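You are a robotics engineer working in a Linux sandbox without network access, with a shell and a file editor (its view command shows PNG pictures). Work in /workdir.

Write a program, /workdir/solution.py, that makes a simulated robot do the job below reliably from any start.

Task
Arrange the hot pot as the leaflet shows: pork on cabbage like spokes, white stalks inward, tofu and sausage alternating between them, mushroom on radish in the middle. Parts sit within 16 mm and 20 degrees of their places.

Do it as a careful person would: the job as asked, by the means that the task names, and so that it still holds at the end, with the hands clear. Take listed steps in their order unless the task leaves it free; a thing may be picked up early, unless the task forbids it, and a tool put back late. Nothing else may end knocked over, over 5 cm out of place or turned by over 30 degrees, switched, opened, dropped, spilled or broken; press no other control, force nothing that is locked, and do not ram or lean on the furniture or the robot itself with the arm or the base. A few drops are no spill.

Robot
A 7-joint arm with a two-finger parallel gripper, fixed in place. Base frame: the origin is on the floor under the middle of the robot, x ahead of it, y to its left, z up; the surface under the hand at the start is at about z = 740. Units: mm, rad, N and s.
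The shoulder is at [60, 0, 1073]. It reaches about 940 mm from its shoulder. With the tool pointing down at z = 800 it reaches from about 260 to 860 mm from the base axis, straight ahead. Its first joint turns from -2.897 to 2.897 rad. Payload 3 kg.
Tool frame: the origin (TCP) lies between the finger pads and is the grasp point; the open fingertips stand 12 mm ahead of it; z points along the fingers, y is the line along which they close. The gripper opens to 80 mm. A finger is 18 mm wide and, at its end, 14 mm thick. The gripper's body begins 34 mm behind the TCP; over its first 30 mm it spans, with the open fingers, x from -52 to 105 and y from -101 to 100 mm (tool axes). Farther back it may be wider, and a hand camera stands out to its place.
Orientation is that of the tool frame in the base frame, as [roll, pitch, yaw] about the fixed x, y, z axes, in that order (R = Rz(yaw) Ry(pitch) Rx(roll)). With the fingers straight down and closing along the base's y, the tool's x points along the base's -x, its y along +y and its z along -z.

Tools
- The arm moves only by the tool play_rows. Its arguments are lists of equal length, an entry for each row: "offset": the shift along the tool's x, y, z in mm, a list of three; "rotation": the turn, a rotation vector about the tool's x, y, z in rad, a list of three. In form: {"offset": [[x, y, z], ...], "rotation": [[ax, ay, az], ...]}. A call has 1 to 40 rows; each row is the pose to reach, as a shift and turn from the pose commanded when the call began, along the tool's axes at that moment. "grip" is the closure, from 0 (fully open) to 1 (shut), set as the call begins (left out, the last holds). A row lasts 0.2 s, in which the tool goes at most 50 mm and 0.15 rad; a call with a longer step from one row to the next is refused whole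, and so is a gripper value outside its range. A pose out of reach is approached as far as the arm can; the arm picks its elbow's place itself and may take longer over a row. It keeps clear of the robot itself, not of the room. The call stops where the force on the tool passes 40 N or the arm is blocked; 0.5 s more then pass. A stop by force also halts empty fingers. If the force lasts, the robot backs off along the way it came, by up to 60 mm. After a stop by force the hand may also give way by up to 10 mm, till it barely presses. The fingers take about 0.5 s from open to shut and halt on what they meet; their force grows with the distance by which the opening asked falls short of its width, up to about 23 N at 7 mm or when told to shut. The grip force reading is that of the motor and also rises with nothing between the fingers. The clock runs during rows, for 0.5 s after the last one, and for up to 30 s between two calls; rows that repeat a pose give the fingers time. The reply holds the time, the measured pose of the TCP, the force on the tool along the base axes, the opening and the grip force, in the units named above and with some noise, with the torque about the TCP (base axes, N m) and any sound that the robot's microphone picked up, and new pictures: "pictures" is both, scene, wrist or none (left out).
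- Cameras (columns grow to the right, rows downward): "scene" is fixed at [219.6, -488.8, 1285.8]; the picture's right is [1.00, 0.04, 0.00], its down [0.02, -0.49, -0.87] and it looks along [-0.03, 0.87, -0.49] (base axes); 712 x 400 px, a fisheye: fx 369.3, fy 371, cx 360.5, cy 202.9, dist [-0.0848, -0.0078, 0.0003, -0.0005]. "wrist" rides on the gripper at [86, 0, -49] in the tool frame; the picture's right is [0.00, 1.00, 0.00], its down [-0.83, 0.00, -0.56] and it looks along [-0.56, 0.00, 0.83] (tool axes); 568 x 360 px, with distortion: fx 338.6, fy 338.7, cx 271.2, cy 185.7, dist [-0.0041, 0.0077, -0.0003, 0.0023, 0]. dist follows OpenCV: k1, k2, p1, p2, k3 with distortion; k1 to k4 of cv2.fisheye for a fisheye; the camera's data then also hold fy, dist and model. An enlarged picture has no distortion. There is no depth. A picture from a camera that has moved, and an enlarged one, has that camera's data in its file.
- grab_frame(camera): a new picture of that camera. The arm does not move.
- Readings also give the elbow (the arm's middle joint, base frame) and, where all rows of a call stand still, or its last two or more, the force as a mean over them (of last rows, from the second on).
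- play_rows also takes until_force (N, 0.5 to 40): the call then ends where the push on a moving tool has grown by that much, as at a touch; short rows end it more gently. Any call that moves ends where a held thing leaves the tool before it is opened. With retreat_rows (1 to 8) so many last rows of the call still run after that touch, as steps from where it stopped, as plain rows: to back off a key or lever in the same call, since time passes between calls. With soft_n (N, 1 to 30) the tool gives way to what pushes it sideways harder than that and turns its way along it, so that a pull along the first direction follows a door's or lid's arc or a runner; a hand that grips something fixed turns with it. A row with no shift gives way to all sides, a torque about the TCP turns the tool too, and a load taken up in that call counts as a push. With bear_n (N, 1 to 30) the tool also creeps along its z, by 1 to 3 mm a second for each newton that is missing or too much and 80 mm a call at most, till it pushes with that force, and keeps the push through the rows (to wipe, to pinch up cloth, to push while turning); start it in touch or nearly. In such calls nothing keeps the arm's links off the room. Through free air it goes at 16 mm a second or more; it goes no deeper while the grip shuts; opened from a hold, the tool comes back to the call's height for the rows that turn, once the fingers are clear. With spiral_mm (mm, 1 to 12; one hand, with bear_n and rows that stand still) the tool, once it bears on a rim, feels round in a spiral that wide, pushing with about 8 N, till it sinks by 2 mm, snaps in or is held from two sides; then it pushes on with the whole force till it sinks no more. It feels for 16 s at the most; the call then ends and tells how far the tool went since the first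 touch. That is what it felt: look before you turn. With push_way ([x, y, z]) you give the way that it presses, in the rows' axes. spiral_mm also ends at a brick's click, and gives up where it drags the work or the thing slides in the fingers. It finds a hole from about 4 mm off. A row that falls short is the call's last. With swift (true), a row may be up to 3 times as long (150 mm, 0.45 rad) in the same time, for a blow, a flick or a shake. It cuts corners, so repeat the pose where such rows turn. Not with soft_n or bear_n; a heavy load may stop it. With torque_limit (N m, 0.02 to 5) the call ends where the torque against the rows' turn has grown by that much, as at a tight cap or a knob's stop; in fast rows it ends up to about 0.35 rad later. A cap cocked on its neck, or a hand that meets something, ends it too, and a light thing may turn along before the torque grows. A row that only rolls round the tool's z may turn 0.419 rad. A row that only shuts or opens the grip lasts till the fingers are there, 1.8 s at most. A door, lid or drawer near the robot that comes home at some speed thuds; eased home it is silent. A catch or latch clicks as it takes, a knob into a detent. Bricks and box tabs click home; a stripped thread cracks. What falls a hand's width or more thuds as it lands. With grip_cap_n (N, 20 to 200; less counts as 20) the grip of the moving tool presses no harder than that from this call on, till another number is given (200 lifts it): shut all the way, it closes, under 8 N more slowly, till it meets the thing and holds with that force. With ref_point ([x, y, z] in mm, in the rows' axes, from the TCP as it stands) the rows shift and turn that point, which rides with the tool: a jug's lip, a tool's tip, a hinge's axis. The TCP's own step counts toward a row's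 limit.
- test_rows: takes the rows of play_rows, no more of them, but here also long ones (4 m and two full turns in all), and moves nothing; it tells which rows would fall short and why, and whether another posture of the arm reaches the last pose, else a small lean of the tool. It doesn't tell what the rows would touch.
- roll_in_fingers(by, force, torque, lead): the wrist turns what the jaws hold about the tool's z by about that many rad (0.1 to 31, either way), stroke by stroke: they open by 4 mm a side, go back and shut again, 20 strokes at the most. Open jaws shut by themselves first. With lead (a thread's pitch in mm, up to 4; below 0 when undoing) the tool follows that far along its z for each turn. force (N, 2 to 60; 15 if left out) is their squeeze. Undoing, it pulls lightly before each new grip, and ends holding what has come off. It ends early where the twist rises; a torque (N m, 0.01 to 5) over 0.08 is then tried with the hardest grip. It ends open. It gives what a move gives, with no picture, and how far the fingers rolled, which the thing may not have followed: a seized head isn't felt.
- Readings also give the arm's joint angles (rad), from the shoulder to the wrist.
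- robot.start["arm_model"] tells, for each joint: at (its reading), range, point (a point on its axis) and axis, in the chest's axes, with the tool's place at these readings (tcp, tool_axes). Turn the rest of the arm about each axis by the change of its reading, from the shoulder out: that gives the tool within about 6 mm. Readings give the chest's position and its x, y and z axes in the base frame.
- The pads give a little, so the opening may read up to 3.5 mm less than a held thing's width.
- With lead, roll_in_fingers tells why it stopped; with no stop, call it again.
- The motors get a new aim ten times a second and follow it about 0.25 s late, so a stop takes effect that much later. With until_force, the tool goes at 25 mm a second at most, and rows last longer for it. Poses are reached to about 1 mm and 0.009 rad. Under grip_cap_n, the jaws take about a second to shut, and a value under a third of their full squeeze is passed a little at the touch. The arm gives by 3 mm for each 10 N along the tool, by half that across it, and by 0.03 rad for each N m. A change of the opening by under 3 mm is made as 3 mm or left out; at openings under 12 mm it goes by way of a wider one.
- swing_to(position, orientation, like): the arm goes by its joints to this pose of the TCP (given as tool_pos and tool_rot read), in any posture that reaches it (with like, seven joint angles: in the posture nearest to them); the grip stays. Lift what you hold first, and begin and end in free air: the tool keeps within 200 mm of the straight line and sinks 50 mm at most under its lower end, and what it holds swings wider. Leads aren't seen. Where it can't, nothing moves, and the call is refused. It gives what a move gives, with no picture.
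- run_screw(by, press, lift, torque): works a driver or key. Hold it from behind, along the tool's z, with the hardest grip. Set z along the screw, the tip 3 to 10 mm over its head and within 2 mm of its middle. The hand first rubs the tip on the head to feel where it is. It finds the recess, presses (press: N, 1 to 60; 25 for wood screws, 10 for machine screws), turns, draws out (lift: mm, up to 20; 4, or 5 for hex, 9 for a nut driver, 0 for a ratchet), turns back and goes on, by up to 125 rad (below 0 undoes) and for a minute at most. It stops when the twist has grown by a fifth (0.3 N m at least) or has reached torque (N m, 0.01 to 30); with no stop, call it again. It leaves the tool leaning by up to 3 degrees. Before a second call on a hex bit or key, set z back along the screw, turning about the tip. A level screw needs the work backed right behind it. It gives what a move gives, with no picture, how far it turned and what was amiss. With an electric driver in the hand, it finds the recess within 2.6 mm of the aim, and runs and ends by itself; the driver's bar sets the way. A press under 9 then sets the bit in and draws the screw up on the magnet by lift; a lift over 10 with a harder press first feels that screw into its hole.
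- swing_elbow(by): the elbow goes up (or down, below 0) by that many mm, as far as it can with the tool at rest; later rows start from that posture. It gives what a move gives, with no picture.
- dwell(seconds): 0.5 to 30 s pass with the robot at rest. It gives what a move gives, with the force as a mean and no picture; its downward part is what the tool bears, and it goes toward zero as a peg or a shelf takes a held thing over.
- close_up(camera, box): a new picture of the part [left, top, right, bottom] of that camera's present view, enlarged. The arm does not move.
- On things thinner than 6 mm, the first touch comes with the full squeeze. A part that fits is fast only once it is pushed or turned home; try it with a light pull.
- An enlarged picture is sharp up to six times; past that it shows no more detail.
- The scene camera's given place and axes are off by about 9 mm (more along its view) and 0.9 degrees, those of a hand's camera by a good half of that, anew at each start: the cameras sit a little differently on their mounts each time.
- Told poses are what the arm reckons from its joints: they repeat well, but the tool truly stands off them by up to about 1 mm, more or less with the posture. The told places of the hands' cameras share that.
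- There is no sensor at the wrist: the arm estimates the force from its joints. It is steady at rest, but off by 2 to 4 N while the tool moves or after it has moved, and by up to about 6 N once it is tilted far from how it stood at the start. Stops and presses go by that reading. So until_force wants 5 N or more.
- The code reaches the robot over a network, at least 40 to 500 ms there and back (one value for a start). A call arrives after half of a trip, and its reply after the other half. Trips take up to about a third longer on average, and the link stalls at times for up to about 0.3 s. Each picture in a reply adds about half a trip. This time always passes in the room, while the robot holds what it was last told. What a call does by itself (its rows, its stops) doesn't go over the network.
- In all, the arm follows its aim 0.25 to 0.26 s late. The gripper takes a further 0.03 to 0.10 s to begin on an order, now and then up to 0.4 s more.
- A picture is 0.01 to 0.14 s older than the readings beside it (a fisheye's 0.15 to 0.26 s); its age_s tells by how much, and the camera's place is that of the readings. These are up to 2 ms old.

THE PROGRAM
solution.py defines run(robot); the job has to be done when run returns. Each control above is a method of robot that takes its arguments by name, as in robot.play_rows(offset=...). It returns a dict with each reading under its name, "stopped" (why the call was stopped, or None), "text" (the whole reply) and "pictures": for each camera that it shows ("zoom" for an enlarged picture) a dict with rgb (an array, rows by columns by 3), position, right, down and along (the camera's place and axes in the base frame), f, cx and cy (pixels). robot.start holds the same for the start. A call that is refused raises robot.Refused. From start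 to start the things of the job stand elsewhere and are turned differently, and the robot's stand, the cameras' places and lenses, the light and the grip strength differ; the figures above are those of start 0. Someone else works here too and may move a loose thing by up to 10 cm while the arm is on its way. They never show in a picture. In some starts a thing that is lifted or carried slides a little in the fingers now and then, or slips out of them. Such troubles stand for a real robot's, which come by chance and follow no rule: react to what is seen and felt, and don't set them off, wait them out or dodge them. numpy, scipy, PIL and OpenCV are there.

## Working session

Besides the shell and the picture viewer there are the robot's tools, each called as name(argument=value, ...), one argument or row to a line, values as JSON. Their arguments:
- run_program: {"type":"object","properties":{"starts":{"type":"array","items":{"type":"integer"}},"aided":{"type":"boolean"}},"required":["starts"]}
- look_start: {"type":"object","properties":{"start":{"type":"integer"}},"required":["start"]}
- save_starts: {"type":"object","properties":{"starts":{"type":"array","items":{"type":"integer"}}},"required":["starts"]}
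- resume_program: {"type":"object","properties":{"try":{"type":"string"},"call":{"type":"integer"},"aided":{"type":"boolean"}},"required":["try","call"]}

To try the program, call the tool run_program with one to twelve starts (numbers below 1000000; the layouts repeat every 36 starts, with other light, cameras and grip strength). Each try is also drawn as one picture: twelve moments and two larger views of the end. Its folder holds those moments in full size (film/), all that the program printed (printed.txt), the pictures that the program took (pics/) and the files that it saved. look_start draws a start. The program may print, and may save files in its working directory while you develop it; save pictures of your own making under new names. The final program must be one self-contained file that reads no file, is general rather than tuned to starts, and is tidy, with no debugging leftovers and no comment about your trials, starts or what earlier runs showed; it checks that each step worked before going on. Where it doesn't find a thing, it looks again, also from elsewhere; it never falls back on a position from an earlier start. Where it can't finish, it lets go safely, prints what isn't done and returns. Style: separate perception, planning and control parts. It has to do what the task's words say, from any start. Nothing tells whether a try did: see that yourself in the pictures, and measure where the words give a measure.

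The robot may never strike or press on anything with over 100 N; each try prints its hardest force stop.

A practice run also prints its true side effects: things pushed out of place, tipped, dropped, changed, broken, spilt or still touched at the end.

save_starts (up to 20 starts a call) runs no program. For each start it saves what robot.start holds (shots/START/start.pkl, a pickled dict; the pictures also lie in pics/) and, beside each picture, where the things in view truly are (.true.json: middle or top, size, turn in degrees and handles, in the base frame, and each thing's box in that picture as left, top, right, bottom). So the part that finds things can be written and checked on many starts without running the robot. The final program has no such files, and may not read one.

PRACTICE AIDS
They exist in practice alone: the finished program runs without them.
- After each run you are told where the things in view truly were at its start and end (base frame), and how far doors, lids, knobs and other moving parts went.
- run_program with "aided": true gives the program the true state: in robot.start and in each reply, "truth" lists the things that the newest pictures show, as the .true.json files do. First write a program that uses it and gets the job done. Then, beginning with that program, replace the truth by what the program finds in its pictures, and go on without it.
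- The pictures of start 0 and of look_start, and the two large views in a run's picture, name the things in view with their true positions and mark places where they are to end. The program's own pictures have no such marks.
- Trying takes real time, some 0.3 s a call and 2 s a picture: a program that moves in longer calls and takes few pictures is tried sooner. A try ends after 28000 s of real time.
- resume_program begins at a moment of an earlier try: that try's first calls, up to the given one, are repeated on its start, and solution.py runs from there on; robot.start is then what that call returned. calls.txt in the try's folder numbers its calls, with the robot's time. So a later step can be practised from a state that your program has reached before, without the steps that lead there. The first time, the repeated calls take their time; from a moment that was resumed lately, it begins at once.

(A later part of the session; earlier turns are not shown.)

```bash
cd /workdir; wc -l src/*; cat src/a_head.py src/b_view.py src/c_scene.py
```

```text
   247 src/a_head.py
   218 src/b_view.py
   328 src/c_scene.py
   275 src/d_find.py
   441 src/e_plan.py
   132 src/f_control.py
   389 src/g_job.py
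  2030 total
"""Arranges a hot pot as its leaflet shows, working from the wrist camera alone.

The parts of this file are: geometry, what is known beforehand, perception, planning, control and the job itself.
Lengths are in mm, angles in rad, and poses are 4 x 4 matrices in the base frame.
"""
import contextlib
import functools
import itertools
from collections import Counter
from dataclasses import dataclass, replace

import cv2
import numpy as np
from scipy import ndimage
from scipy.spatial import ConvexHull
from scipy.spatial.transform import Rotation


# ======================================================================================================
# Geometry
# ======================================================================================================

UP = np.array([0.0, 0.0, 1.0])


def turn(vector):
    """The rotation about a vector, by its length."""
    return Rotation.from_rotvec(vector).as_matrix()


def spin(angle):
    """The rotation about the vertical."""
    return turn(np.multiply.outer(angle, UP))


def pose_of(position=(0, 0, 0), rotation=np.eye(3)):
    position, rotation = np.asarray(position, float), np.asarray(rotation, float)
    pose = np.zeros(np.broadcast_shapes(position.shape[:-1], rotation.shape[:-2]) + (4, 4))
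    pose[..., :3, :3], pose[..., :3, 3], pose[..., 3, 3] = rotation, position, 1
    return pose


def apply(pose, points):
    return np.asarray(points, float) @ np.swapaxes(pose[..., :3, :3], -1, -2) + pose[..., None, :3, 3]


def shifted(pose, offset):
    return pose_of(pose[..., :3, 3] + offset, pose[..., :3, :3])


def raised(pose, z, way=UP):
    """A pose moved along a way until it is at least at a height."""
    return shifted(pose, way * np.maximum(z - pose[..., 2, 3:], 0) / way[..., 2:])


def wrapped(angle, period=2 * np.pi):
    return (angle + period / 2) % period - period / 2


def heading(pose):
    return np.arctan2(pose[..., 1, 0], pose[..., 0, 0])


def unit(vectors):
    return vectors / np.maximum(np.linalg.norm(vectors, axis=-1, keepdims=True), 1e-9)


def apart(a, b):
    """The distance between two points, seen from above."""
    return np.linalg.norm(a[..., :2] - b[..., :2], axis=-1)


def angle_between(a, b):
    return np.arctan2(np.linalg.norm(np.cross(a, b), axis=-1), np.sum(a * b, axis=-1))


def circle(radius, count):
    angles = np.arange(count) * 2 * np.pi / count
    return radius * np.column_stack([np.cos(angles), np.sin(angles)])


def rectangle(left, right, half_width, step):
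    corners = np.array([(left, -half_width), (right, -half_width), (right, half_width), (left, half_width)], float)
    return np.vstack([np.linspace(a, b, int(np.ceil(apart(a, b) / step)), endpoint=False)
                      for a, b in zip(corners, np.roll(corners, -1, axis=0))])


def mirrored(half_outline):
    return [(x, side * y) for x, y in half_outline for side in (1, -1)]


def layers(*outlines_at_heights):
    """The points of flat outlines, each given with its height."""
    return np.array([(x, y, z) for outline, z in outlines_at_heights for x, y in outline], float)


class Solid:
    """A convex body, given by its corners. It keeps its edges as short segments, and points spread over its top."""

    def __init__(self, corners, step=4.0):
        self.corners = np.asarray(corners, float)
        self.size = np.ptp(self.corners, axis=0)
        self.radius = np.linalg.norm(self.corners, axis=1).max()
        hull = ConvexHull(self.corners)
        self.planes, face_of = np.unique(hull.equations.round(5) + 0.0, axis=0, return_inverse=True)
        middles, spans, sides = [], [], []
        for triangle, neighbours in enumerate(hull.neighbors):
            for opposite, other in enumerate(neighbours):
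                if face_of[triangle] < face_of[other]:
                    a, b = self.corners[np.delete(hull.simplices[triangle], opposite)]
                    count = int(np.ceil(np.linalg.norm(b - a) / step))
                    middles += [a + (b - a) * (k + 0.5) / count for k in range(count)]
                    spans += [(b - a) / count] * count
                    sides += [(face_of[triangle], face_of[other])] * count
        self.middles, self.spans, self.sides = np.array(middles), np.array(spans), np.array(sides)
        self.sharp = angle_between(*self.planes[self.sides.T, :3]) > 1.0
        upper = self.planes[self.planes[:, 2] > 0.5]
        spread = (np.outer(np.arange(90), (0.7549, 0.5698)) % 1 - 0.5) * self.size[:2] * 0.9
        heights = -(spread @ upper[:, :2].T + upper[:, 3]) / upper[:, 2]
        top = np.column_stack([spread, heights.min(axis=1, initial=999)])
        self.top = top[self.distance(np.eye(4), top * (1.1, 1.1, 0)) < 0]

    @classmethod
    def prism(cls, outline, height, step=4.0):
        return cls(layers((outline, -height / 2), (outline, height / 2)), step)

    @classmethod
    def box(cls, x, y, z, step=4.0):
        return cls.prism(mirrored([(-x / 2, y / 2), (x / 2, y / 2)]), z, step)

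    def depth(self, rotations):
        """How far the body's lowest point lies under its middle."""
        return -(rotations[..., 2, :3] @ self.corners.T).min(axis=-1)

    def distance(self, pose, points):
        """How far the points are outside the body at this pose, at the least; negative inside."""
        normals = self.planes[:, :3] @ pose[:3, :3].T
        return (points @ normals.T + (self.planes[:, 3] - normals @ pose[:3, 3])).max(axis=-1)


# ======================================================================================================
# What is known beforehand: the things, the leaflet's plan and the hand
# ======================================================================================================

TABLE_Z = 740.0
POT_RADIUS, POT_RIM_Z = 148.9, 791.0
POT_FLOOR_RADIUS, POT_FLOOR_Z = 134.5, 746.0
HANDLE_LINE = np.array([(155, 33, 787), (171, 29, 787), (176, 23, 787), (176, 0, 787)], float)
HANDLE = Solid(layers(*[(mirrored([(147, 39), (181, 33)]), z) for z in (42, 52)]))
BOARD, BOARD_COLOURS = Solid.box(235, 300, 12, step=10), ("brown", "teal")
LEAFLET = Solid(layers((mirrored([(-210, 96), (210, 96)]), 0), (mirrored([(-210, 1), (210, 1)]), 265)), step=12)


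@dataclass(frozen=True, eq=False)
class Kind:
    name: str
    solid: Solid
    count: int
    symmetry: int      # like positions in a full turn about its own z; 0 for round things
    least: float       # the least quality of a fit that is believed
    grips: tuple       # for a grip along each of its axes: openings that hold it unharmed, the gentlest first
    taper: float = 0   # how much wider it gets with each mm along its x
    blends: str = ""   # the surface that it is hard to see on
    cap: float = 20    # the limit of the grip force; under a limit the jaws close slowly and do not overshoot
    frail: int = -1    # the axis along which a grip holds badly and may crush it


CABBAGE = Kind("cabbage", Solid.prism(mirrored(
    [(-39, 9), (-35, 14), (-28, 16.5), (-10, 18.7), (24, 21), (33, 18), (39, 10)]), 16),
    6, 1, 0.55, ((), (34.5,), ()), taper=0.125)
PORK = Kind("pork", Solid.prism(mirrored(
    [(-30.7, 8), (-29.2, 13), (-24, 15.3), (24, 15.3), (29.2, 13), (30.7, 8)]), 12),
    6, 1, 0.5, ((57, 55.5), (31,), ()), blends="brown", cap=200, frail=1)
TOFU = Kind("tofu", Solid.box(31.2, 31.2, 24), 3, 4, 0.55, ((29,), (29,), (22,)), blends="wood")
SAUSAGE = Kind("sausage", Solid.prism(circle(16.2, 20), 20, step=6),
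               3, 0, 0.45, ((29.3,), (29.3,), (17.7,)), blends="brown")
RADISH = Kind("radish", Solid.prism(circle(28, 24), 18, step=8), 1, 0, 0.52, ((51.5,), (51.5,), (15.5,)))
MUSHROOM = Kind("mushroom", Solid(layers(
    (circle(20, 16), -9.5), (circle(22, 16), -4), (circle(17.5, 16), 4), (circle(8, 16), 9)), step=9),
    1, 0, 0.33, ((37.8,), (37.8,), ()), blends="brown")
KINDS = (CABBAGE, PORK, RADISH, MUSHROOM, TOFU, SAUSAGE)


@dataclass(frozen=True, eq=False)
class Place:
    """Where the leaflet wants a piece: so far from the pot's middle, so many degrees from a handle."""
    kind: Kind
    radius: float
    degrees: float
    base: "Place" = None

    def pose(self, pot):
        floor = POT_FLOOR_Z - TABLE_Z + (self.base.kind.solid.size[2] if self.base else 0)
        return (pot @ pose_of(rotation=spin(np.radians(self.degrees)))
                @ pose_of((self.radius, 0, floor + self.kind.solid.size[2] / 2)))

    def __str__(self):
        return f"{self.kind.name} at {self.degrees} degrees" if self.radius else f"{self.kind.name} in the middle"


# The leaflet's steps in their order. Within a step, the places farthest from where the pieces lie come first.
MIDDLE = Place(RADISH, 0, 0)
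SPOKES = [Place(CABBAGE, 87, degrees) for degrees in (0, 300, 60, 240, 120, 180)]
PLACES = [MIDDLE, *SPOKES,
          *[Place(SAUSAGE, 105, degrees) for degrees in (210, 90, 330)],
          *[Place(TOFU, 105, degrees) for degrees in (150, 270, 30)],
          Place(MUSHROOM, 0, 0, MIDDLE), *[Place(PORK, 83, spoke.degrees, spoke) for spoke in SPOKES[::-1]]]

# Colours as (redness, blueness, log brightness) against the counter's wood, each with its spread.
COLOURS = {
    "wood": [((0.0, 0.0, -0.05), (0.1, 0.09, 0.22)), ((-0.1, -0.1, -0.65), (0.14, 0.14, 0.35))],
    "teal": [((-1.4, 0.84, -0.4), (0.2, 0.16, 0.25)), ((-1.25, 0.65, -1.1), (0.25, 0.22, 0.4))],
    "brown": [((0.25, 0.06, -0.8), (0.14, 0.14, 0.25)), ((0.35, -0.1, -1.3), (0.16, 0.15, 0.25))],
    "pot": [((-0.71, 0.6, -0.75), (0.13, 0.11, 0.22)), ((-0.45, 0.38, -1.45), (0.2, 0.15, 0.3))],
    "cabbage": [((-0.3, 0.35, 0.05), (0.15, 0.18, 0.18)), ((-0.5, -0.35, 0.0), (0.16, 0.2, 0.25)),
                ((-0.95, -0.7, -0.1), (0.22, 0.25, 0.3)), ((-0.95, -0.5, -0.9), (0.25, 0.3, 0.35))],
< truncated lines 269-560 >
... replace(self, pose=shifted(self.pose, shift))


class Scene:
    """Where everything is. The pot's frame stands on the counter: x along the handles, y away from the robot."""

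    def __init__(self, pot, borders):
        self.pot, self.counter, self.borders = pot, pot, borders
        self.boards, self.leaflet, self.pieces = [], None, []
        self.doubted = []
        self.lost_at = pot[:3, 3]

    def move_pot(self, pot):
        """Takes a new pose of the pot. If it has moved, so has what lies in it."""
        if apart(pot[:3, 3], self.pot[:3, 3]) > 4 or angle_between(pot[:3, 0], self.pot[:3, 0]) > 0.05:
            for piece in filter(self.in_pot, self.pieces):
                piece.pose = pot @ np.linalg.inv(self.pot) @ piece.pose
        self.pot = pot

    def in_pot(self, piece):
        return apart(piece.centre, self.pot[:3, 3]) < POT_RADIUS

    def besides(self, piece):
        return [other for other in self.pieces if other is not piece]

    def lacking(self, kind):
        """How many pieces of a kind are still to be found. A faint one that can't be taken may not be a real one."""
        real = [piece for piece in self.pieces if piece.setbacks < 5 or piece.quality > kind.least + 0.25]
        return max(kind.count - sum(piece.kind is kind for piece in real), 0)

    @property
    def incomplete(self):
        return any(map(self.lacking, KINDS))

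    def forget(self, piece):
        self.pieces.remove(piece)
        self.lost_at = piece.centre

    def doubt(self, piece):
        piece.seen_closely = False
        self.doubted.append(piece)

    def lying_on(self, piece):
        above = apply(piece.pose, piece.kind.solid.top) + 5 * UP
        return [other for other in self.besides(piece) if other.centre[2] > piece.centre[2] + 5
                and other.kind.solid.distance(other.pose, above).min() < 0]

    def fixtures(self):
        return [(HANDLE, self.pot), (HANDLE, self.pot @ pose_of(rotation=spin(np.pi))), (LEAFLET, self.leaflet),
                *[(BOARD, board) for board in self.boards]]

    def handles(self):
        return apply(self.pot, [(165, 0, 0), (-165, 0, 0)])

    def pot_panels(self):
        """The pot's wall as flat panels, each with two corners at the rim between two at the foot."""
        foot = apply(self.pot, layers((circle(POT_FLOOR_RADIUS + 2, 36), 0)))
        rim = apply(self.pot, layers((circle(POT_RADIUS, 36), POT_RIM_Z - TABLE_Z)))
        return np.stack([foot, rim, np.roll(rim, 1, axis=0), np.roll(foot, 1, axis=0)], axis=1)

    def inside_counter(self, points):
        return np.min([offset - points @ normal for normal, offset in self.borders.values()], axis=0)

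    def pot_distance(self, points):
        radius, z = np.linalg.norm(points[..., :2] - self.pot[:2, 3], axis=-1), points[..., 2]
        foot = np.array([POT_FLOOR_RADIUS + 2, POT_FLOOR_Z - 2])
        wall = np.array([POT_RADIUS - 1.5, POT_RIM_Z - 2]) - foot
        share = np.clip(((radius - foot[0]) * wall[0] + (z - foot[1]) * wall[1]) / (wall @ wall), 0, 1)
        to_wall = np.hypot(radius - foot[0] - share * wall[0], z - foot[1] - share * wall[1]) - 2
        return np.minimum(to_wall, np.maximum(z - POT_FLOOR_Z, radius - foot[0]))

    def distance(self, points, pieces=(), horizon=30):
        """How far each point is from the nearest thing, if that is within the horizon; negative inside it."""
        flat = points.reshape(-1, 3)
        low, high = flat.min(axis=0) - horizon, flat.max(axis=0) + horizon
        normal, offset = self.borders["wall"]
        nearest = np.minimum(self.pot_distance(points), points[..., 2] - TABLE_Z)
        nearest = np.minimum(np.minimum(nearest, offset - points @ normal), horizon)
        for solid, pose in self.fixtures() + [(piece.kind.solid, piece.pose) for piece in pieces]:
            corners = apply(pose, solid.corners)
            first, last = corners.min(axis=0), corners.max(axis=0)
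            if (first < high).all() and (last > low).all():
                near = ((points > first - horizon) & (points < last + horizon)).all(axis=-1)
                nearest[near] = np.minimum(nearest[near], solid.distance(pose, points[near]))
        return nearest

    def floor_under(self, point, pieces):
        """The height of whatever lies under a point."""
        column = np.array([(*point[:2], z) for z in np.arange(TABLE_Z, TABLE_Z + 45)])
        return column[self.distance(column, pieces) <= 0.1, 2].max()

    def lowered(self, piece, pose):
        """The pose that a piece comes to when it is let go in another."""
        rest = self.floor_under(pose[:3, 3], self.besides(piece)) + piece.kind.solid.depth(pose)
        return shifted(pose, UP * min(rest + 1 - pose[2, 3], 0))

    def settled(self, piece, others):
        """A leaning piece as it lies once it has sunk flat, if there is nothing left for it to lean on."""
        solid = piece.kind.solid
        z = self.floor_under(piece.centre, others) + solid.size[2] / 2
        flat = pose_of([*piece.centre[:2], z], spin(heading(piece.pose)))
        rests = piece.tilt < 1 and max(self.unrest(solid, flat[None], others)) < 1.5
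        return replace(piece, pose=flat) if rests else piece

    def unrest(self, solid, poses, pieces):
        """By how many mm each pose sinks into other things, and by how many it lacks support on some side."""
        points = apply(poses, solid.middles)
        gaps = self.distance(points, pieces, horizon=10)
        outward = (points[..., :2] - poses[:, None, :2, 3]) @ circle(1, 8).T
        support = np.where(outward > -2, gaps[..., None], 10).min(axis=1).max(axis=1)
        return np.maximum(-gaps.min(axis=1), 0), np.maximum(support, 0)


def plan_grid(frame, x_range, y_range, z, grain):
    """A level grid of points at a height, along the axes of a frame."""
    x, y = np.meshgrid(np.arange(*x_range, grain), np.arange(*y_range, grain))
    return np.dstack([np.dstack([x, y]) @ frame[:2, :2].T + frame[:2, 3], np.full(x.shape, float(z))])


def merged(views, images, points, masks=None):
    """The mean of the views' images at these points, steep near views counting most, and the weight of it."""
    total = weight = 0
    for view, image, mask in zip(views, images, masks or [view.valid for view in views]):
        ray = view.eye - points
        share = view.sample(np.float32(mask), points) * (ray[..., 2] * 400 / (ray ** 2).sum(axis=-1)) ** 4
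        total, weight = total + share * view.sample(np.float32(image), points), weight + share
    return np.float32(total / (weight + 1e-9)), weight


def spot_pot(view):
    """The middle of the pot, as a dark disc on the bright counter, or None."""
    points = plan_grid(pose_of(view.eye), (-700, 700), (-700, 700), POT_RIM_Z, 4)
    grey = view.rgb.mean(axis=2)
    seen = view.sample(np.float32(view.valid), points)
    bright = view.sample(np.float32(ramp(grey / np.percentile(grey, 90), 0.45, 0.7)), points) * seen
    radius = np.hypot(*np.mgrid[-45:46, -45:46]) * 4
    means, shares = [], []
    for low, high in ((POT_RADIUS + 4, POT_RADIUS + 22), (POT_RADIUS - 22, POT_RADIUS - 4)):
        ring = np.float32((low < radius) & (radius < high))
        shares.append(cv2.filter2D(seen, -1, ring / ring.sum()))
        means.append(cv2.filter2D(bright, -1, ring / ring.sum()) / (shares[-1] + 1e-3))
    score = (means[0] - means[1]) * ramp(np.minimum(*shares), 0.2, 0.6)
    return points.reshape(-1, 3)[score.argmax(), :2] if score.max() > 0.5 else None


def rim_pixels(view, centre, width):
    """The pixels where the dark pot ends, sought within this width of the expected rim."""
    radii = POT_RADIUS + np.arange(-width - 4, width + 4.1, 0.25)
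    flat = centre + circle(1, 180)[:, None] * radii[:, None]
    points = np.dstack([flat, np.full(flat.shape[:2], POT_RIM_Z)])
    rise = ndimage.gaussian_filter1d(view.sample(view.rgb.astype(np.float32).mean(axis=2), points), 4, order=1)
    rows, peak = np.arange(len(rise)), rise[:, 16:-16].argmax(axis=1) + 16
    seen = (view.sample(view.valid, points) > 0).all(axis=1)
    good = seen & (rise[rows, peak] > 2) & (peak > 16) & (peak < len(radii) - 17)
    return view.project(points[rows, peak][good])


def rim_misses(view, pixels, centre):
    return np.linalg.norm(view.onto_plane(pixels, POT_RIM_Z) - centre, axis=1) - POT_RADIUS


def finger_marks(views):
    """The innermost column and the top row of each open fingertip in the picture."""
    still = np.percentile([view.rgb.mean(axis=2) for view in views], 80, axis=0)
    top, half = len(still) * 2 // 3, still.shape[1] * 2
    still = cv2.resize(still[top:], None, fx=4, fy=4)
    labels = ndimage.label(still < 0.55 * np.percentile(still, 2) + 0.45 * np.median(still))[0]
    marks = []
    for side, part in ((-1, labels[:, :half]), (1, labels[:, half:])):
        rows, columns = np.nonzero(labels == np.bincount(part.ravel(), minlength=2)[1:].argmax() + 1)
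        middle = columns[rows <= rows.min() + 6].mean()
        tip = rows[abs(columns - middle) < 10].min(initial=rows.max())
        marks += [side * (side * columns).min() - side / 2, tip - 0.5]
    return (np.array(marks) + 0.5) / 4 - 0.5 + [0, top, 0, top]


def robust_steps(misses, values, guess, spread, scale, rounds=5):
    """Gauss-Newton steps on misses(values) -> (outlier-prone, trusted), with a prior around the guess."""
    for _ in range(rounds):
        loose, firm = misses(values)
        now = np.concatenate([loose, firm])
        slopes = np.column_stack([(np.concatenate(misses(values + step)) - now) / step.sum()
                                  for step in np.diag(np.minimum(spread, 10) / 100)])
        weights = np.concatenate([1 / 16 / (1 + (loose / scale) ** 2), np.ones(len(firm))])
        values = values - np.linalg.solve(slopes.T @ (slopes * weights[:, None]) + np.diag(spread ** -2.0),
                                          slopes.T @ (weights * now) + (values - guess) / spread ** 2)
    return values


def calibrate(views, others, centre):
    """How the camera truly sits on the hand, from the fingertips and from the pot's rim seen from all round.

    Returns that correction and the pot's middle, or None if the views do not agree."""
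    marks = finger_marks(views + others)
    points = apply(views[0].tool, np.vstack([FINGER_MARKS * (1, -1, 1), FINGER_MARKS]))

    def misses(x):
        for view in views:
            view.correct(x)
        return (np.concatenate([rim_misses(view, pixels, x[6:]) for view, pixels in zip(views, rims)]),
                views[0].project(points)[[0, 1, 2, 3], [0, 1, 0, 1]] - marks)

    values = guess = np.concatenate([np.zeros(6), centre])
    for width, scale in ((18, 4), (7, 1), (4, 0.5), (3, 0.4)):
        for view in views:
            view.correct(values)
        rims = [rim_pixels(view, values[6:], width) for view in views]
        values = robust_steps(misses, values, guess, np.array([6, 6, 8, 0.009, 0.009, 0.009, 1e3, 1e3]), scale)
    rim, fingers = misses(values)
    if (abs(rim) < 1).sum() < 70 * len(views) or abs(fingers).max() > 3:
        return None
    return values[:6], values[6:]


def pot_pose(views, palette, centre):
    """The pot's frame, from its golden handles."""
    line = np.vstack([np.linspace(a, b, 8) for a, b in zip(HANDLE_LINE, HANDLE_LINE[1:])])
    line = np.vstack([line * (x, y, 1) for x in (1, -1) for y in (1, -1)])
    yaws = np.arctan2(centre[1], centre[0]) + np.radians(np.arange(-180, 0, 0.5))
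    points = apply(pose_of([*centre, 0], spin(yaws)), line)
    score = 0
    for view in views:
        red, blue = palette.features(view.rgb.astype(np.float32))
        gold = np.float32(ramp(-blue, 0.25, 0.7) * ramp(red, -0.5, -0.2) * view.valid)
        score = score + view.sample(blur(gold, 1.5), points).mean(axis=1)
    return pose_of([*centre, TABLE_Z], spin(yaws[ndimage.gaussian_filter1d(score, 3, mode="wrap").argmax()]))


def find_border(views, pot, angle, offsets, span):
    """The straight line where the counter's wood ends, in the given direction from the pot."""
    woods = [likeness(v, "wood") * 0.5 + ramp(v.rgb[..., 1] / np.percentile(v.rgb[..., 1], 90), 0.3, 0.7) * 0.5
             for v in views]
    best = (-np.inf, None)
    for skew in np.radians(np.arange(-9, 10)):
        frame = pot @ pose_of(rotation=spin(angle + skew))
        wood, weight = merged(views, woods, plan_grid(frame, offsets, span, TABLE_Z, 3))
        seen = np.minimum(weight[:, :-3], weight[:, 3:]) > 0.01
        drop = ((wood[:, :-3] - wood[:, 3:]) * seen).mean(axis=0)
        offset = offsets[0] + 3 * drop.argmax() + 4.5
        best = max(best, (drop.max(), (frame[:3, 0], frame[:3, 0] @ frame[:3, 3] + offset)), key=lambda b: b[0])
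    return best[1]


def fit_upright(solid, views, chances, guess, spread, rng):
    """The pose of a large thing that stands on the counter."""
    patches = [Patch(view, chance, view.valid, guess[:3, 3], solid.radius + 90, 2.0)
               for view, chance in zip(views, chances)]

    def poses(x):
        return guess @ pose_of(x * (1, 1, 0), spin(x[..., 2]))

    def score(x):
        return sum(patch.match(solid, poses(x))[0] for patch in patches)

    starts = rng.uniform(-1, 1, (400, 3)) * spread
    return poses(evolve(score, starts[np.argsort(-score(starts))[:30]], 25, rng)[0])


def facing_views(views, point, count):
    return sorted(views, key=lambda view: angle_between(point - view.eye, view.camera[:3, 2]))[:count]


def find_borders(views, pot):
    """The counter's borders, each as its outward normal and its offset along it."""
    return {"wall": find_border(views, pot, 0, (500, 760), (-200, 300)),
            "front": find_border(views, pot, -np.pi / 2, (165, 360), (-500, 500)),
            "end": find_border(views, pot, np.pi, (500, 760), (-300, 200))}


def find_board(views, scene, colour, rng):
    """The pose of the board of a colour, sought on the counter outside the pot."""
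    points = plan_grid(scene.counter, (-700, 700), (-300, 300), TABLE_Z + BOARD.size[2], 4)
    alike = [colour, *[kind.name for kind in (SAUSAGE, MUSHROOM) if kind.blends == colour]]
    chances = [sum(view.shares[name] for name in alike) / (view.backdrop + view.clutter) for view in views]
    possible = (scene.inside_counter(points) > 0) & (apart(points, scene.pot[:3, 3]) > POT_RADIUS + 30)
    image = merged(views, chances, points)[0] * possible
    middle = points.reshape(-1, 3)[cv2.blur(image, tuple((BOARD.size[:2] / 4).astype(int))).argmax()]
    near = [views.index(view) for view in facing_views(views, middle, 3)]
    guess = pose_of(middle - UP * BOARD.size[2] / 2, scene.counter[:3, :3])
    return fit_upright(BOARD, [views[k] for k in near], [chances[k] for k in near], guess, (20, 20, 0.25), rng)


def find_leaflet(views, scene, rng):
    guess = scene.counter @ pose_of((0, 315, 0))
    near = facing_views(views, guess[:3, 3], 5)
    return fit_upright(LEAFLET, near, [1 - likeness(view, "wood") for view in near], guess, (80, 60, 0.3), rng)
```

```bash
cd /workdir; cat src/g_job.py
```

```text
# ======================================================================================================
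# The job
# ======================================================================================================

MOST_STEPS = 300
MOST_TRIES = 20
MOST_SEARCHES = 10
MOST_SURVEYS = 8
HIGH_Z = 1080.0
TROUBLES = (Setback, ValueError, IndexError, cv2.error)  # the last three come of pictures that show too little


class Cook:
    """Fills the leaflet's places in its order. Every step starts from what was last seen, so mishaps are mended."""

    def __init__(self, robot):
        self.arm = Arm(robot)
        self.scene = self.finder = self.planner = None
        self.needs_survey, self.needs_check = True, True
        self.surveys = self.searches = 0
        self.tries = Counter()

    # -------------------------------------------------------------------------------------------- looking

    def view_from_above(self, point, distance, yaw, slant):
        """A view from so high up that nothing on the counter is in the way."""
        self.arm.follow([viewpoint(np.asarray(point, float), distance, yaw, slant)], 80, slack=60)
        return self.arm.view()

    def find_pot(self):
        """The pot's middle and four views of it from all round."""
        ahead = azimuth(self.arm.pose[:3, 3])
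        for bearing in ahead + np.array([0, -0.5, -1.0, 0.5, -1.5, 1.0]):
            point = SHOULDER * (1, 1, 0) + (500 * np.cos(bearing), 500 * np.sin(bearing), 765)
            centre = spot_pot(self.view_from_above(point, 480, bearing, 0.49))
            if centre is not None:
                centre = spot_pot(self.view_from_above((*centre, 770), 430, azimuth(centre), 0.18))
            if centre is not None:
                return centre, [self.view_from_above((*centre, 770), 435, azimuth(centre) + yaw, slant)
                                for yaw, slant in ((-1.3, 0.52), (0, 0.18), (1.5, 0.52), (3.1, 0.26))]
        raise Setback("the pot is not to be seen")

    def survey(self):
        """Finds the pot, the camera's true place on the hand, the furniture and the food."""
        self.surveys += 1
        if self.scene:
            self.stand_back()
        self.arm.follow([raised(self.arm.pose, HIGH_Z + 40)], 80)
        centre, pot_views = self.find_pot()
        counter = self.scene.counter if self.scene else pot_pose(pot_views, Palette(pot_views), centre)
        others = [self.view_from_above(apply(counter, [(x, y, 15)])[0], 430, heading(counter) + np.pi / 2, slant)
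                  for x, y, slant in ((350, -90, 0.26), (350, 100, 0.52), (0, 200, 0.52),
                                      (-350, 100, 0.52), (-350, -90, 0.26))]
        calibration = calibrate(pot_views, others, centre)
        if calibration is None:
            raise Setback("the views of the pot do not agree")
        self.arm.mount, centre = calibration
        views = pot_views + others
        for view in views:
            view.correct(self.arm.mount)
            view.mask_fingers()
        palette = Palette(views)
        for view in views:
            palette.classify(view)
        pot = pot_pose(pot_views, palette, centre)
        self.scene = self.scene or Scene(pot, find_borders(views, pot))
        self.scene.move_pot(pot)
        self.finder, self.planner = Finder(self.scene, palette), Planner(self.scene)
        self.finder.find_furniture(views)
        self.finder.discover(views, self.scene.counter[:3, 3], (640, 400))
        self.needs_survey = False

    def route(self, start, goal, points, pieces, before=(), after=(), loaded=False):
        """A clear route that the arm can follow, with what comes before and after it, or None."""
        routes = itertools.islice(self.planner.routes(start, goal, points, pieces, loaded), 2 + loaded)
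        return next((route for route in routes if self.arm.can_follow([*before, *route, *after])), None)

    def stand_back(self):
        """Takes the hand high above the pot, and the elbow up."""
        self.arm.rise()
        middle = self.scene.pot[:3, 3]
        goal = pose_of([*middle[:2], HIGH_Z], spin(azimuth(middle) + WRIST_MIDDLE) @ DOWN)
        route = self.route(self.arm.pose, goal, hand_points(80), self.scene.pieces)
        self.arm.follow(route or [raised(self.arm.pose, HIGH_Z), goal], 80, slack=60)
        if self.arm.elbow_sags:
            self.arm.lift_elbow()

    def watch_pot(self, view):
        """Breaks off the step if the pot is no longer where it was."""
        if self.surveys < MOST_SURVEYS and self.finder.pot_has_moved(view):
            self.needs_survey = True
            raise Setback("the pot has moved")

    def watch_pieces(self, view, around, pieces):
        """Breaks off the step if a piece near a point is no longer where it was."""
        for piece in pieces:
            if apart(piece.centre, around) < 90 and piece.alarms < 2 and self.finder.has_moved(piece, view):
                piece.alarms += 1
                self.scene.doubt(piece)
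                raise Setback(f"a piece of {piece.kind.name} has moved")

    def look(self, point, distance, reach, wanted=None):
        """Looks at a point from two sides and takes in what is around it."""
        views = []
        for _ in range(2):
            hands = self.planner.viewpoints(point, distance, self.arm.pose, views, wanted)[:24]
            routes = (self.route(self.arm.pose, hand, hand_points(80), self.scene.pieces) for hand in hands)
            route = next((route for route in routes if route), None)
            if route is None:
                self.stand_back()
                raise Setback("there is no place to look from")
            self.arm.follow(route, 80)
            views.append(self.arm.view())
            self.watch_pot(views[-1])
        self.finder.update(views, point, reach, wanted)
        return views

    def inspect(self, piece):
        return self.look(piece.centre, 220, 80, piece)

    def search(self):
        """Looks for missing pieces where one was last seen, and then all over the counter."""
        self.searches += 1
        start = self.scene.pot[:3, 3] if self.scene.lost_at is None else self.scene.lost_at
        start = np.array([*start[:2], TABLE_Z + 15])
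        points = apply(self.scene.counter, list(itertools.product((-450, -240, 0, 240, 450), (-100, 100), [15])))
        for point in [start, *sorted(points, key=lambda point: apart(point, start))]:
            if self.scene.incomplete:
                self.look(point, 330, 170)
        self.scene.lost_at = None
        self.needs_survey = self.scene.incomplete or self.searches % 3 == 0

    # ------------------------------------------------------------------------------------------- carrying

    def choose(self, piece, goal):
        """The best move that the arm can make all through, with the route to its beginning, or None."""
        self.planner.shunned = [(pose, 8) for pose in piece.failed_at]
        others, start = self.scene.besides(piece), self.arm.pose
        for move in itertools.islice(self.planner.moves(piece, goal), 25):
            if not self.planner.finish(piece.kind, move, goal, others):
                continue
            route = self.route(start, move.hover, hand_points(80), self.scene.pieces, after=[move.pick, move.hover])
            if route is None:
                self.planner.shun(move.pick)
            elif self.route(move.hover, raised(move.put, CARRY_Z), move.loaded(piece.kind), others,
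                            route, [move.put], loaded=True):
                return move, route
            else:
                self.planner.shun(move.put)
        return None

    def check_load(self, piece, move):
        """Makes sure that a piece is in the fingers and notes how it lies there. Returns the view without it."""
        view = self.arm.view()
        grasp = self.finder.in_hand(piece.kind, view, move.grasp)
        if grasp is None and not self.arm.squeezes:
            self.let_go(piece, move)
            raise Setback(f"the {piece.kind.name} has slipped out")
        if grasp is not None:
            move.grasp = grasp
        view.mask(apply(view.tool @ np.linalg.inv(move.grasp), piece.kind.solid.corners), 10)
        return view

    def take(self, piece, move):
        """Comes down around a piece and closes the fingers until they feel it."""
        self.arm.descend(move.pick, move.way_out, slack=4)
        for grip in move.grips:
            self.arm.set_fingers(grip, grip_cap_n=piece.kind.cap)
            if self.arm.squeezes:
                return
            self.arm.set_fingers(move.release)
        self.scene.doubt(piece)
        raise Setback(f"the fingers closed on no {piece.kind.name}")

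    def bring(self, piece, move, goal):
        """Lifts a piece that is held and brings it down to its goal."""
        others, planned = self.scene.besides(piece), move.grasp
        check = functools.partial(self.check_load, piece, move)
        self.arm.rise(check)
        if not self.arm.squeezes:
            check()
        route = self.route(self.arm.pose, raised(move.put, CARRY_Z), move.loaded(piece.kind), others,
                           after=[move.put], loaded=True)
        if route is None:
            raise Setback(f"there is no way on with the {piece.kind.name}")
        self.arm.follow(route, check=check)
        view = check()
        self.watch_pot(view)
        self.watch_pieces(view, move.put[:3, 3], others)
        if move.grasp is not planned:
            if not (self.planner.finish(piece.kind, move, goal, others)
                    and self.arm.can_follow([raised(move.put, CARRY_Z), move.put])):
                raise Setback(f"the {piece.kind.name} has slid too far in the fingers")
            self.arm.follow([raised(move.put, CARRY_Z)], check=check)
        self.arm.descend(move.put, UP, slack=7, check=check)

    def bring_back(self, piece, move):
        """Brings a piece that is held back down to where it lay."""
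        check = functools.partial(self.check_load, piece, move)
        self.arm.rise(check)
        move.pick = shifted(piece.pose @ move.grasp, UP)
        routes = self.planner.routes(self.arm.pose, move.hover, move.loaded(piece.kind), self.scene.besides(piece),
                                     loaded=True)
        self.arm.follow(next(routes, [move.hover]), check=check)
        self.arm.descend(move.pick, move.way_out, slack=np.inf, check=check)

    def let_go(self, piece, move):
        if self.arm.asked < move.release:
            self.arm.set_fingers(move.release)
            piece.pose = self.scene.lowered(piece, self.arm.pose @ np.linalg.inv(move.grasp))
            self.scene.doubt(piece)

    def carry(self, piece, goal, views):
        """Takes a piece to a goal, after a last look from just above it. Tells whether there was a way to try."""
        choice = self.choose(piece, goal)
        if choice is None:
            return False
        move, route = choice
        self.arm.follow(route, move.opening)
        view = self.arm.view()
        self.watch_pieces(view, piece.centre, self.scene.pieces)
        shift = self.finder.refine(piece, [*views, view])
        move.pick = shifted(move.pick, shift * (np.linalg.norm(shift) < 4))
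        self.needs_check = True
        try:
            self.take(piece, move)
            self.bring(piece, move, goal)
            piece.setbacks, piece.times_stuck, piece.failed_at = 0, 0, ()
        except TROUBLES:
            holding = self.arm.asked < move.release
            piece.setbacks += 1
            piece.failed_at += (move.put if holding else move.pick,)
            if holding:
                self.bring_back(piece, move)
            raise
        finally:
            self.let_go(piece, move)
            self.arm.rise()
        return True

    def set_aside(self, piece, views):
        """Lays a piece upright on a free spot or, if it is on its side and that can't be done, as it lies."""
        ways = (True, False) if piece.tilt > 1 and not piece.on_edge else (True,)
        done = any(self.carry(piece, self.planner.goal_aside(piece, upright), views) for upright in ways)
        piece.times_aside += done
        return done

    def draw(self, piece, shift):
        """Draws a piece along with the fingertips on its top. Tells whether there was a way to try."""
        for hand in itertools.islice(self.planner.presses(piece, shift), 3):
            route = self.route(self.arm.pose, raised(hand, CARRY_Z), hand_points(80), self.scene.pieces,
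                               after=[hand, shifted(hand, shift)])
            if route:
                piece.times_drawn += 1
                self.needs_check = True
                self.scene.doubt(piece)
                try:
                    self.arm.follow(route, 0)
                    piece.pose = shifted(piece.pose, self.arm.drag(hand, shift))
                finally:
                    self.arm.rise()
                return True
        return False

    # ------------------------------------------------------------------------------------------- deciding

    def occupant(self, place):
        """The piece that sits rightly at a place, or None. What has been hard to mend may use more of the margin."""
        if place is None or place.base and not self.occupant(place.base):
            return None
        limits = (11, 0.2) if self.tries[place] < 4 else (14.5, 0.31)
        pose = place.pose(self.scene.pot)
        return next((piece for piece in self.scene.pieces
                     if piece.kind is place.kind and np.less(misplacement(piece, pose), limits).all()), None)

    def spare(self, kind):
        settled = [self.occupant(place) for place in PLACES]
        return [piece for piece in self.scene.pieces if piece.kind is kind and piece not in settled]

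    def next_place(self):
        """The first place in the leaflet's order that is still empty and can be worked at, or None."""
        return next((place for place in PLACES if not self.occupant(place) and self.tries[place] < MOST_TRIES
                     and self.spare(place.kind) and (not place.base or self.occupant(place.base))), None)

    def intruder(self, place, piece):
        """The other piece that most likely leaves the fingers no room at a place, or None."""
        homes = {self.occupant(home): home.pose(self.scene.pot) for home in PLACES}
        misses = {other: misplacement(other, homes[other])[0] if other in homes else np.inf
                  for other in self.scene.besides(piece) if apart(other.centre, place.pose(self.scene.pot)[:3, 3]) < 75}
        return max((other for other in misses if misses[other] > 6), key=misses.get, default=None)

    def stuck(self):
        """A piece that is being worked free in the pot, or None. What was taken out for its sake has to wait."""
        return next((piece for piece in self.scene.pieces if 0 < piece.times_stuck < MOST_TRIES
                     and self.scene.in_pot(piece) and piece in self.spare(piece.kind)), None)

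    def take_away(self, piece):
        """Sets a piece aside after a close look. Tells whether it is gone or there was a way to try."""
        views = self.inspect(piece)
        return piece not in self.scene.pieces or self.set_aside(piece, views)

    def loosen(self, piece):
        """Helps a piece that can't be taken: draws it along, takes a neighbour away, or else draws a neighbour."""
        piece.setbacks += 1
        piece.times_stuck += 1
        remedies = self.planner.remedies(piece)
        own = [shift for mover, shift in remedies if mover is piece and piece.times_stuck % 3]
        near = [other for other in sorted(self.scene.besides(piece), key=piece.gap_to)
                if piece.gap_to(other) < 45 and not self.scene.lying_on(other)]
        if not (any(self.draw(piece, shift) for shift in own[:10]) or any(map(self.take_away, near))
                or any(self.draw(*remedy) for remedy in remedies[:20])):
            piece.times_stuck += 3

    def clear_away(self, piece):
        """Works at getting a piece out of the way, beginning with what lies on it."""
        piece = (self.scene.lying_on(piece) + [piece])[0]
        if not self.take_away(piece):
            self.loosen(piece)

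    def fill(self, place):
        """Does the next thing that helps to fill a place."""
        self.tries[place] += 1
        pose, base = place.pose(self.scene.pot), self.occupant(place.base)
        piece = min(self.spare(place.kind), key=lambda piece: (
            apart(piece.centre, pose[:3, 3]) + 300 * (piece.setbacks + piece.tilt) - 500 * self.scene.in_pot(piece)))
        in_the_way = self.scene.lying_on(piece) + [
            other for other in self.scene.besides(piece) if other is not base
            and place.kind.solid.distance(pose, apply(other.pose, other.kind.solid.middles) - 4 * UP).min() < 2]
        if in_the_way:
            return self.clear_away(in_the_way[0])
        views = self.inspect(piece)
        if piece not in self.scene.pieces or self.occupant(place):
            return
        if self.carry(piece, self.planner.goal_at(place, base), views):
            return
        intruder = self.intruder(place, piece)
        if not piece.setbacks:
            piece.setbacks += 1
            self.stand_back()
        elif intruder and piece.times_aside > (piece.tilt > 1):
            piece.times_aside = 0
            self.clear_away(intruder)
        elif not self.set_aside(piece, views):
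            self.loosen(piece)

    def step(self):
        """Does what is due next. Tells whether there was anything."""
        if self.needs_survey and self.surveys < MOST_SURVEYS:
            self.survey()
        elif self.scene is None:
            return False
        elif self.arm.elbow_sags:
            self.stand_back()
        elif self.scene.doubted:
            piece = self.scene.doubted.pop()
            if piece in self.scene.pieces:
                self.inspect(piece)
        elif (self.scene.incomplete and self.searches < MOST_SEARCHES
              and (self.scene.lost_at is not None or not self.next_place())):
            self.search()
        elif self.stuck():
            self.clear_away(self.stuck())
        elif self.next_place():
            self.fill(self.next_place())
        elif self.needs_check:
            self.look(self.scene.pot[:3, 3] + 25 * UP, 340, 140)
            self.needs_check = False
        else:
            return False
        return True


def run(robot):
    cook = Cook(robot)
    for _ in range(MOST_STEPS):
        try:
            if not cook.step():
                break
        except TROUBLES as trouble:
            print(f"Trying again: {trouble}.")
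    if cook.scene is None:
        print("Not done: nothing was arranged, because the pot was not found.")
        return
    with contextlib.suppress(*TROUBLES):
        cook.stand_back()
    undone = [str(place) for place in PLACES if not cook.occupant(place)]
    print("Not done: " + ", ".join(undone) + "." if undone else "The hot pot is arranged.")
```

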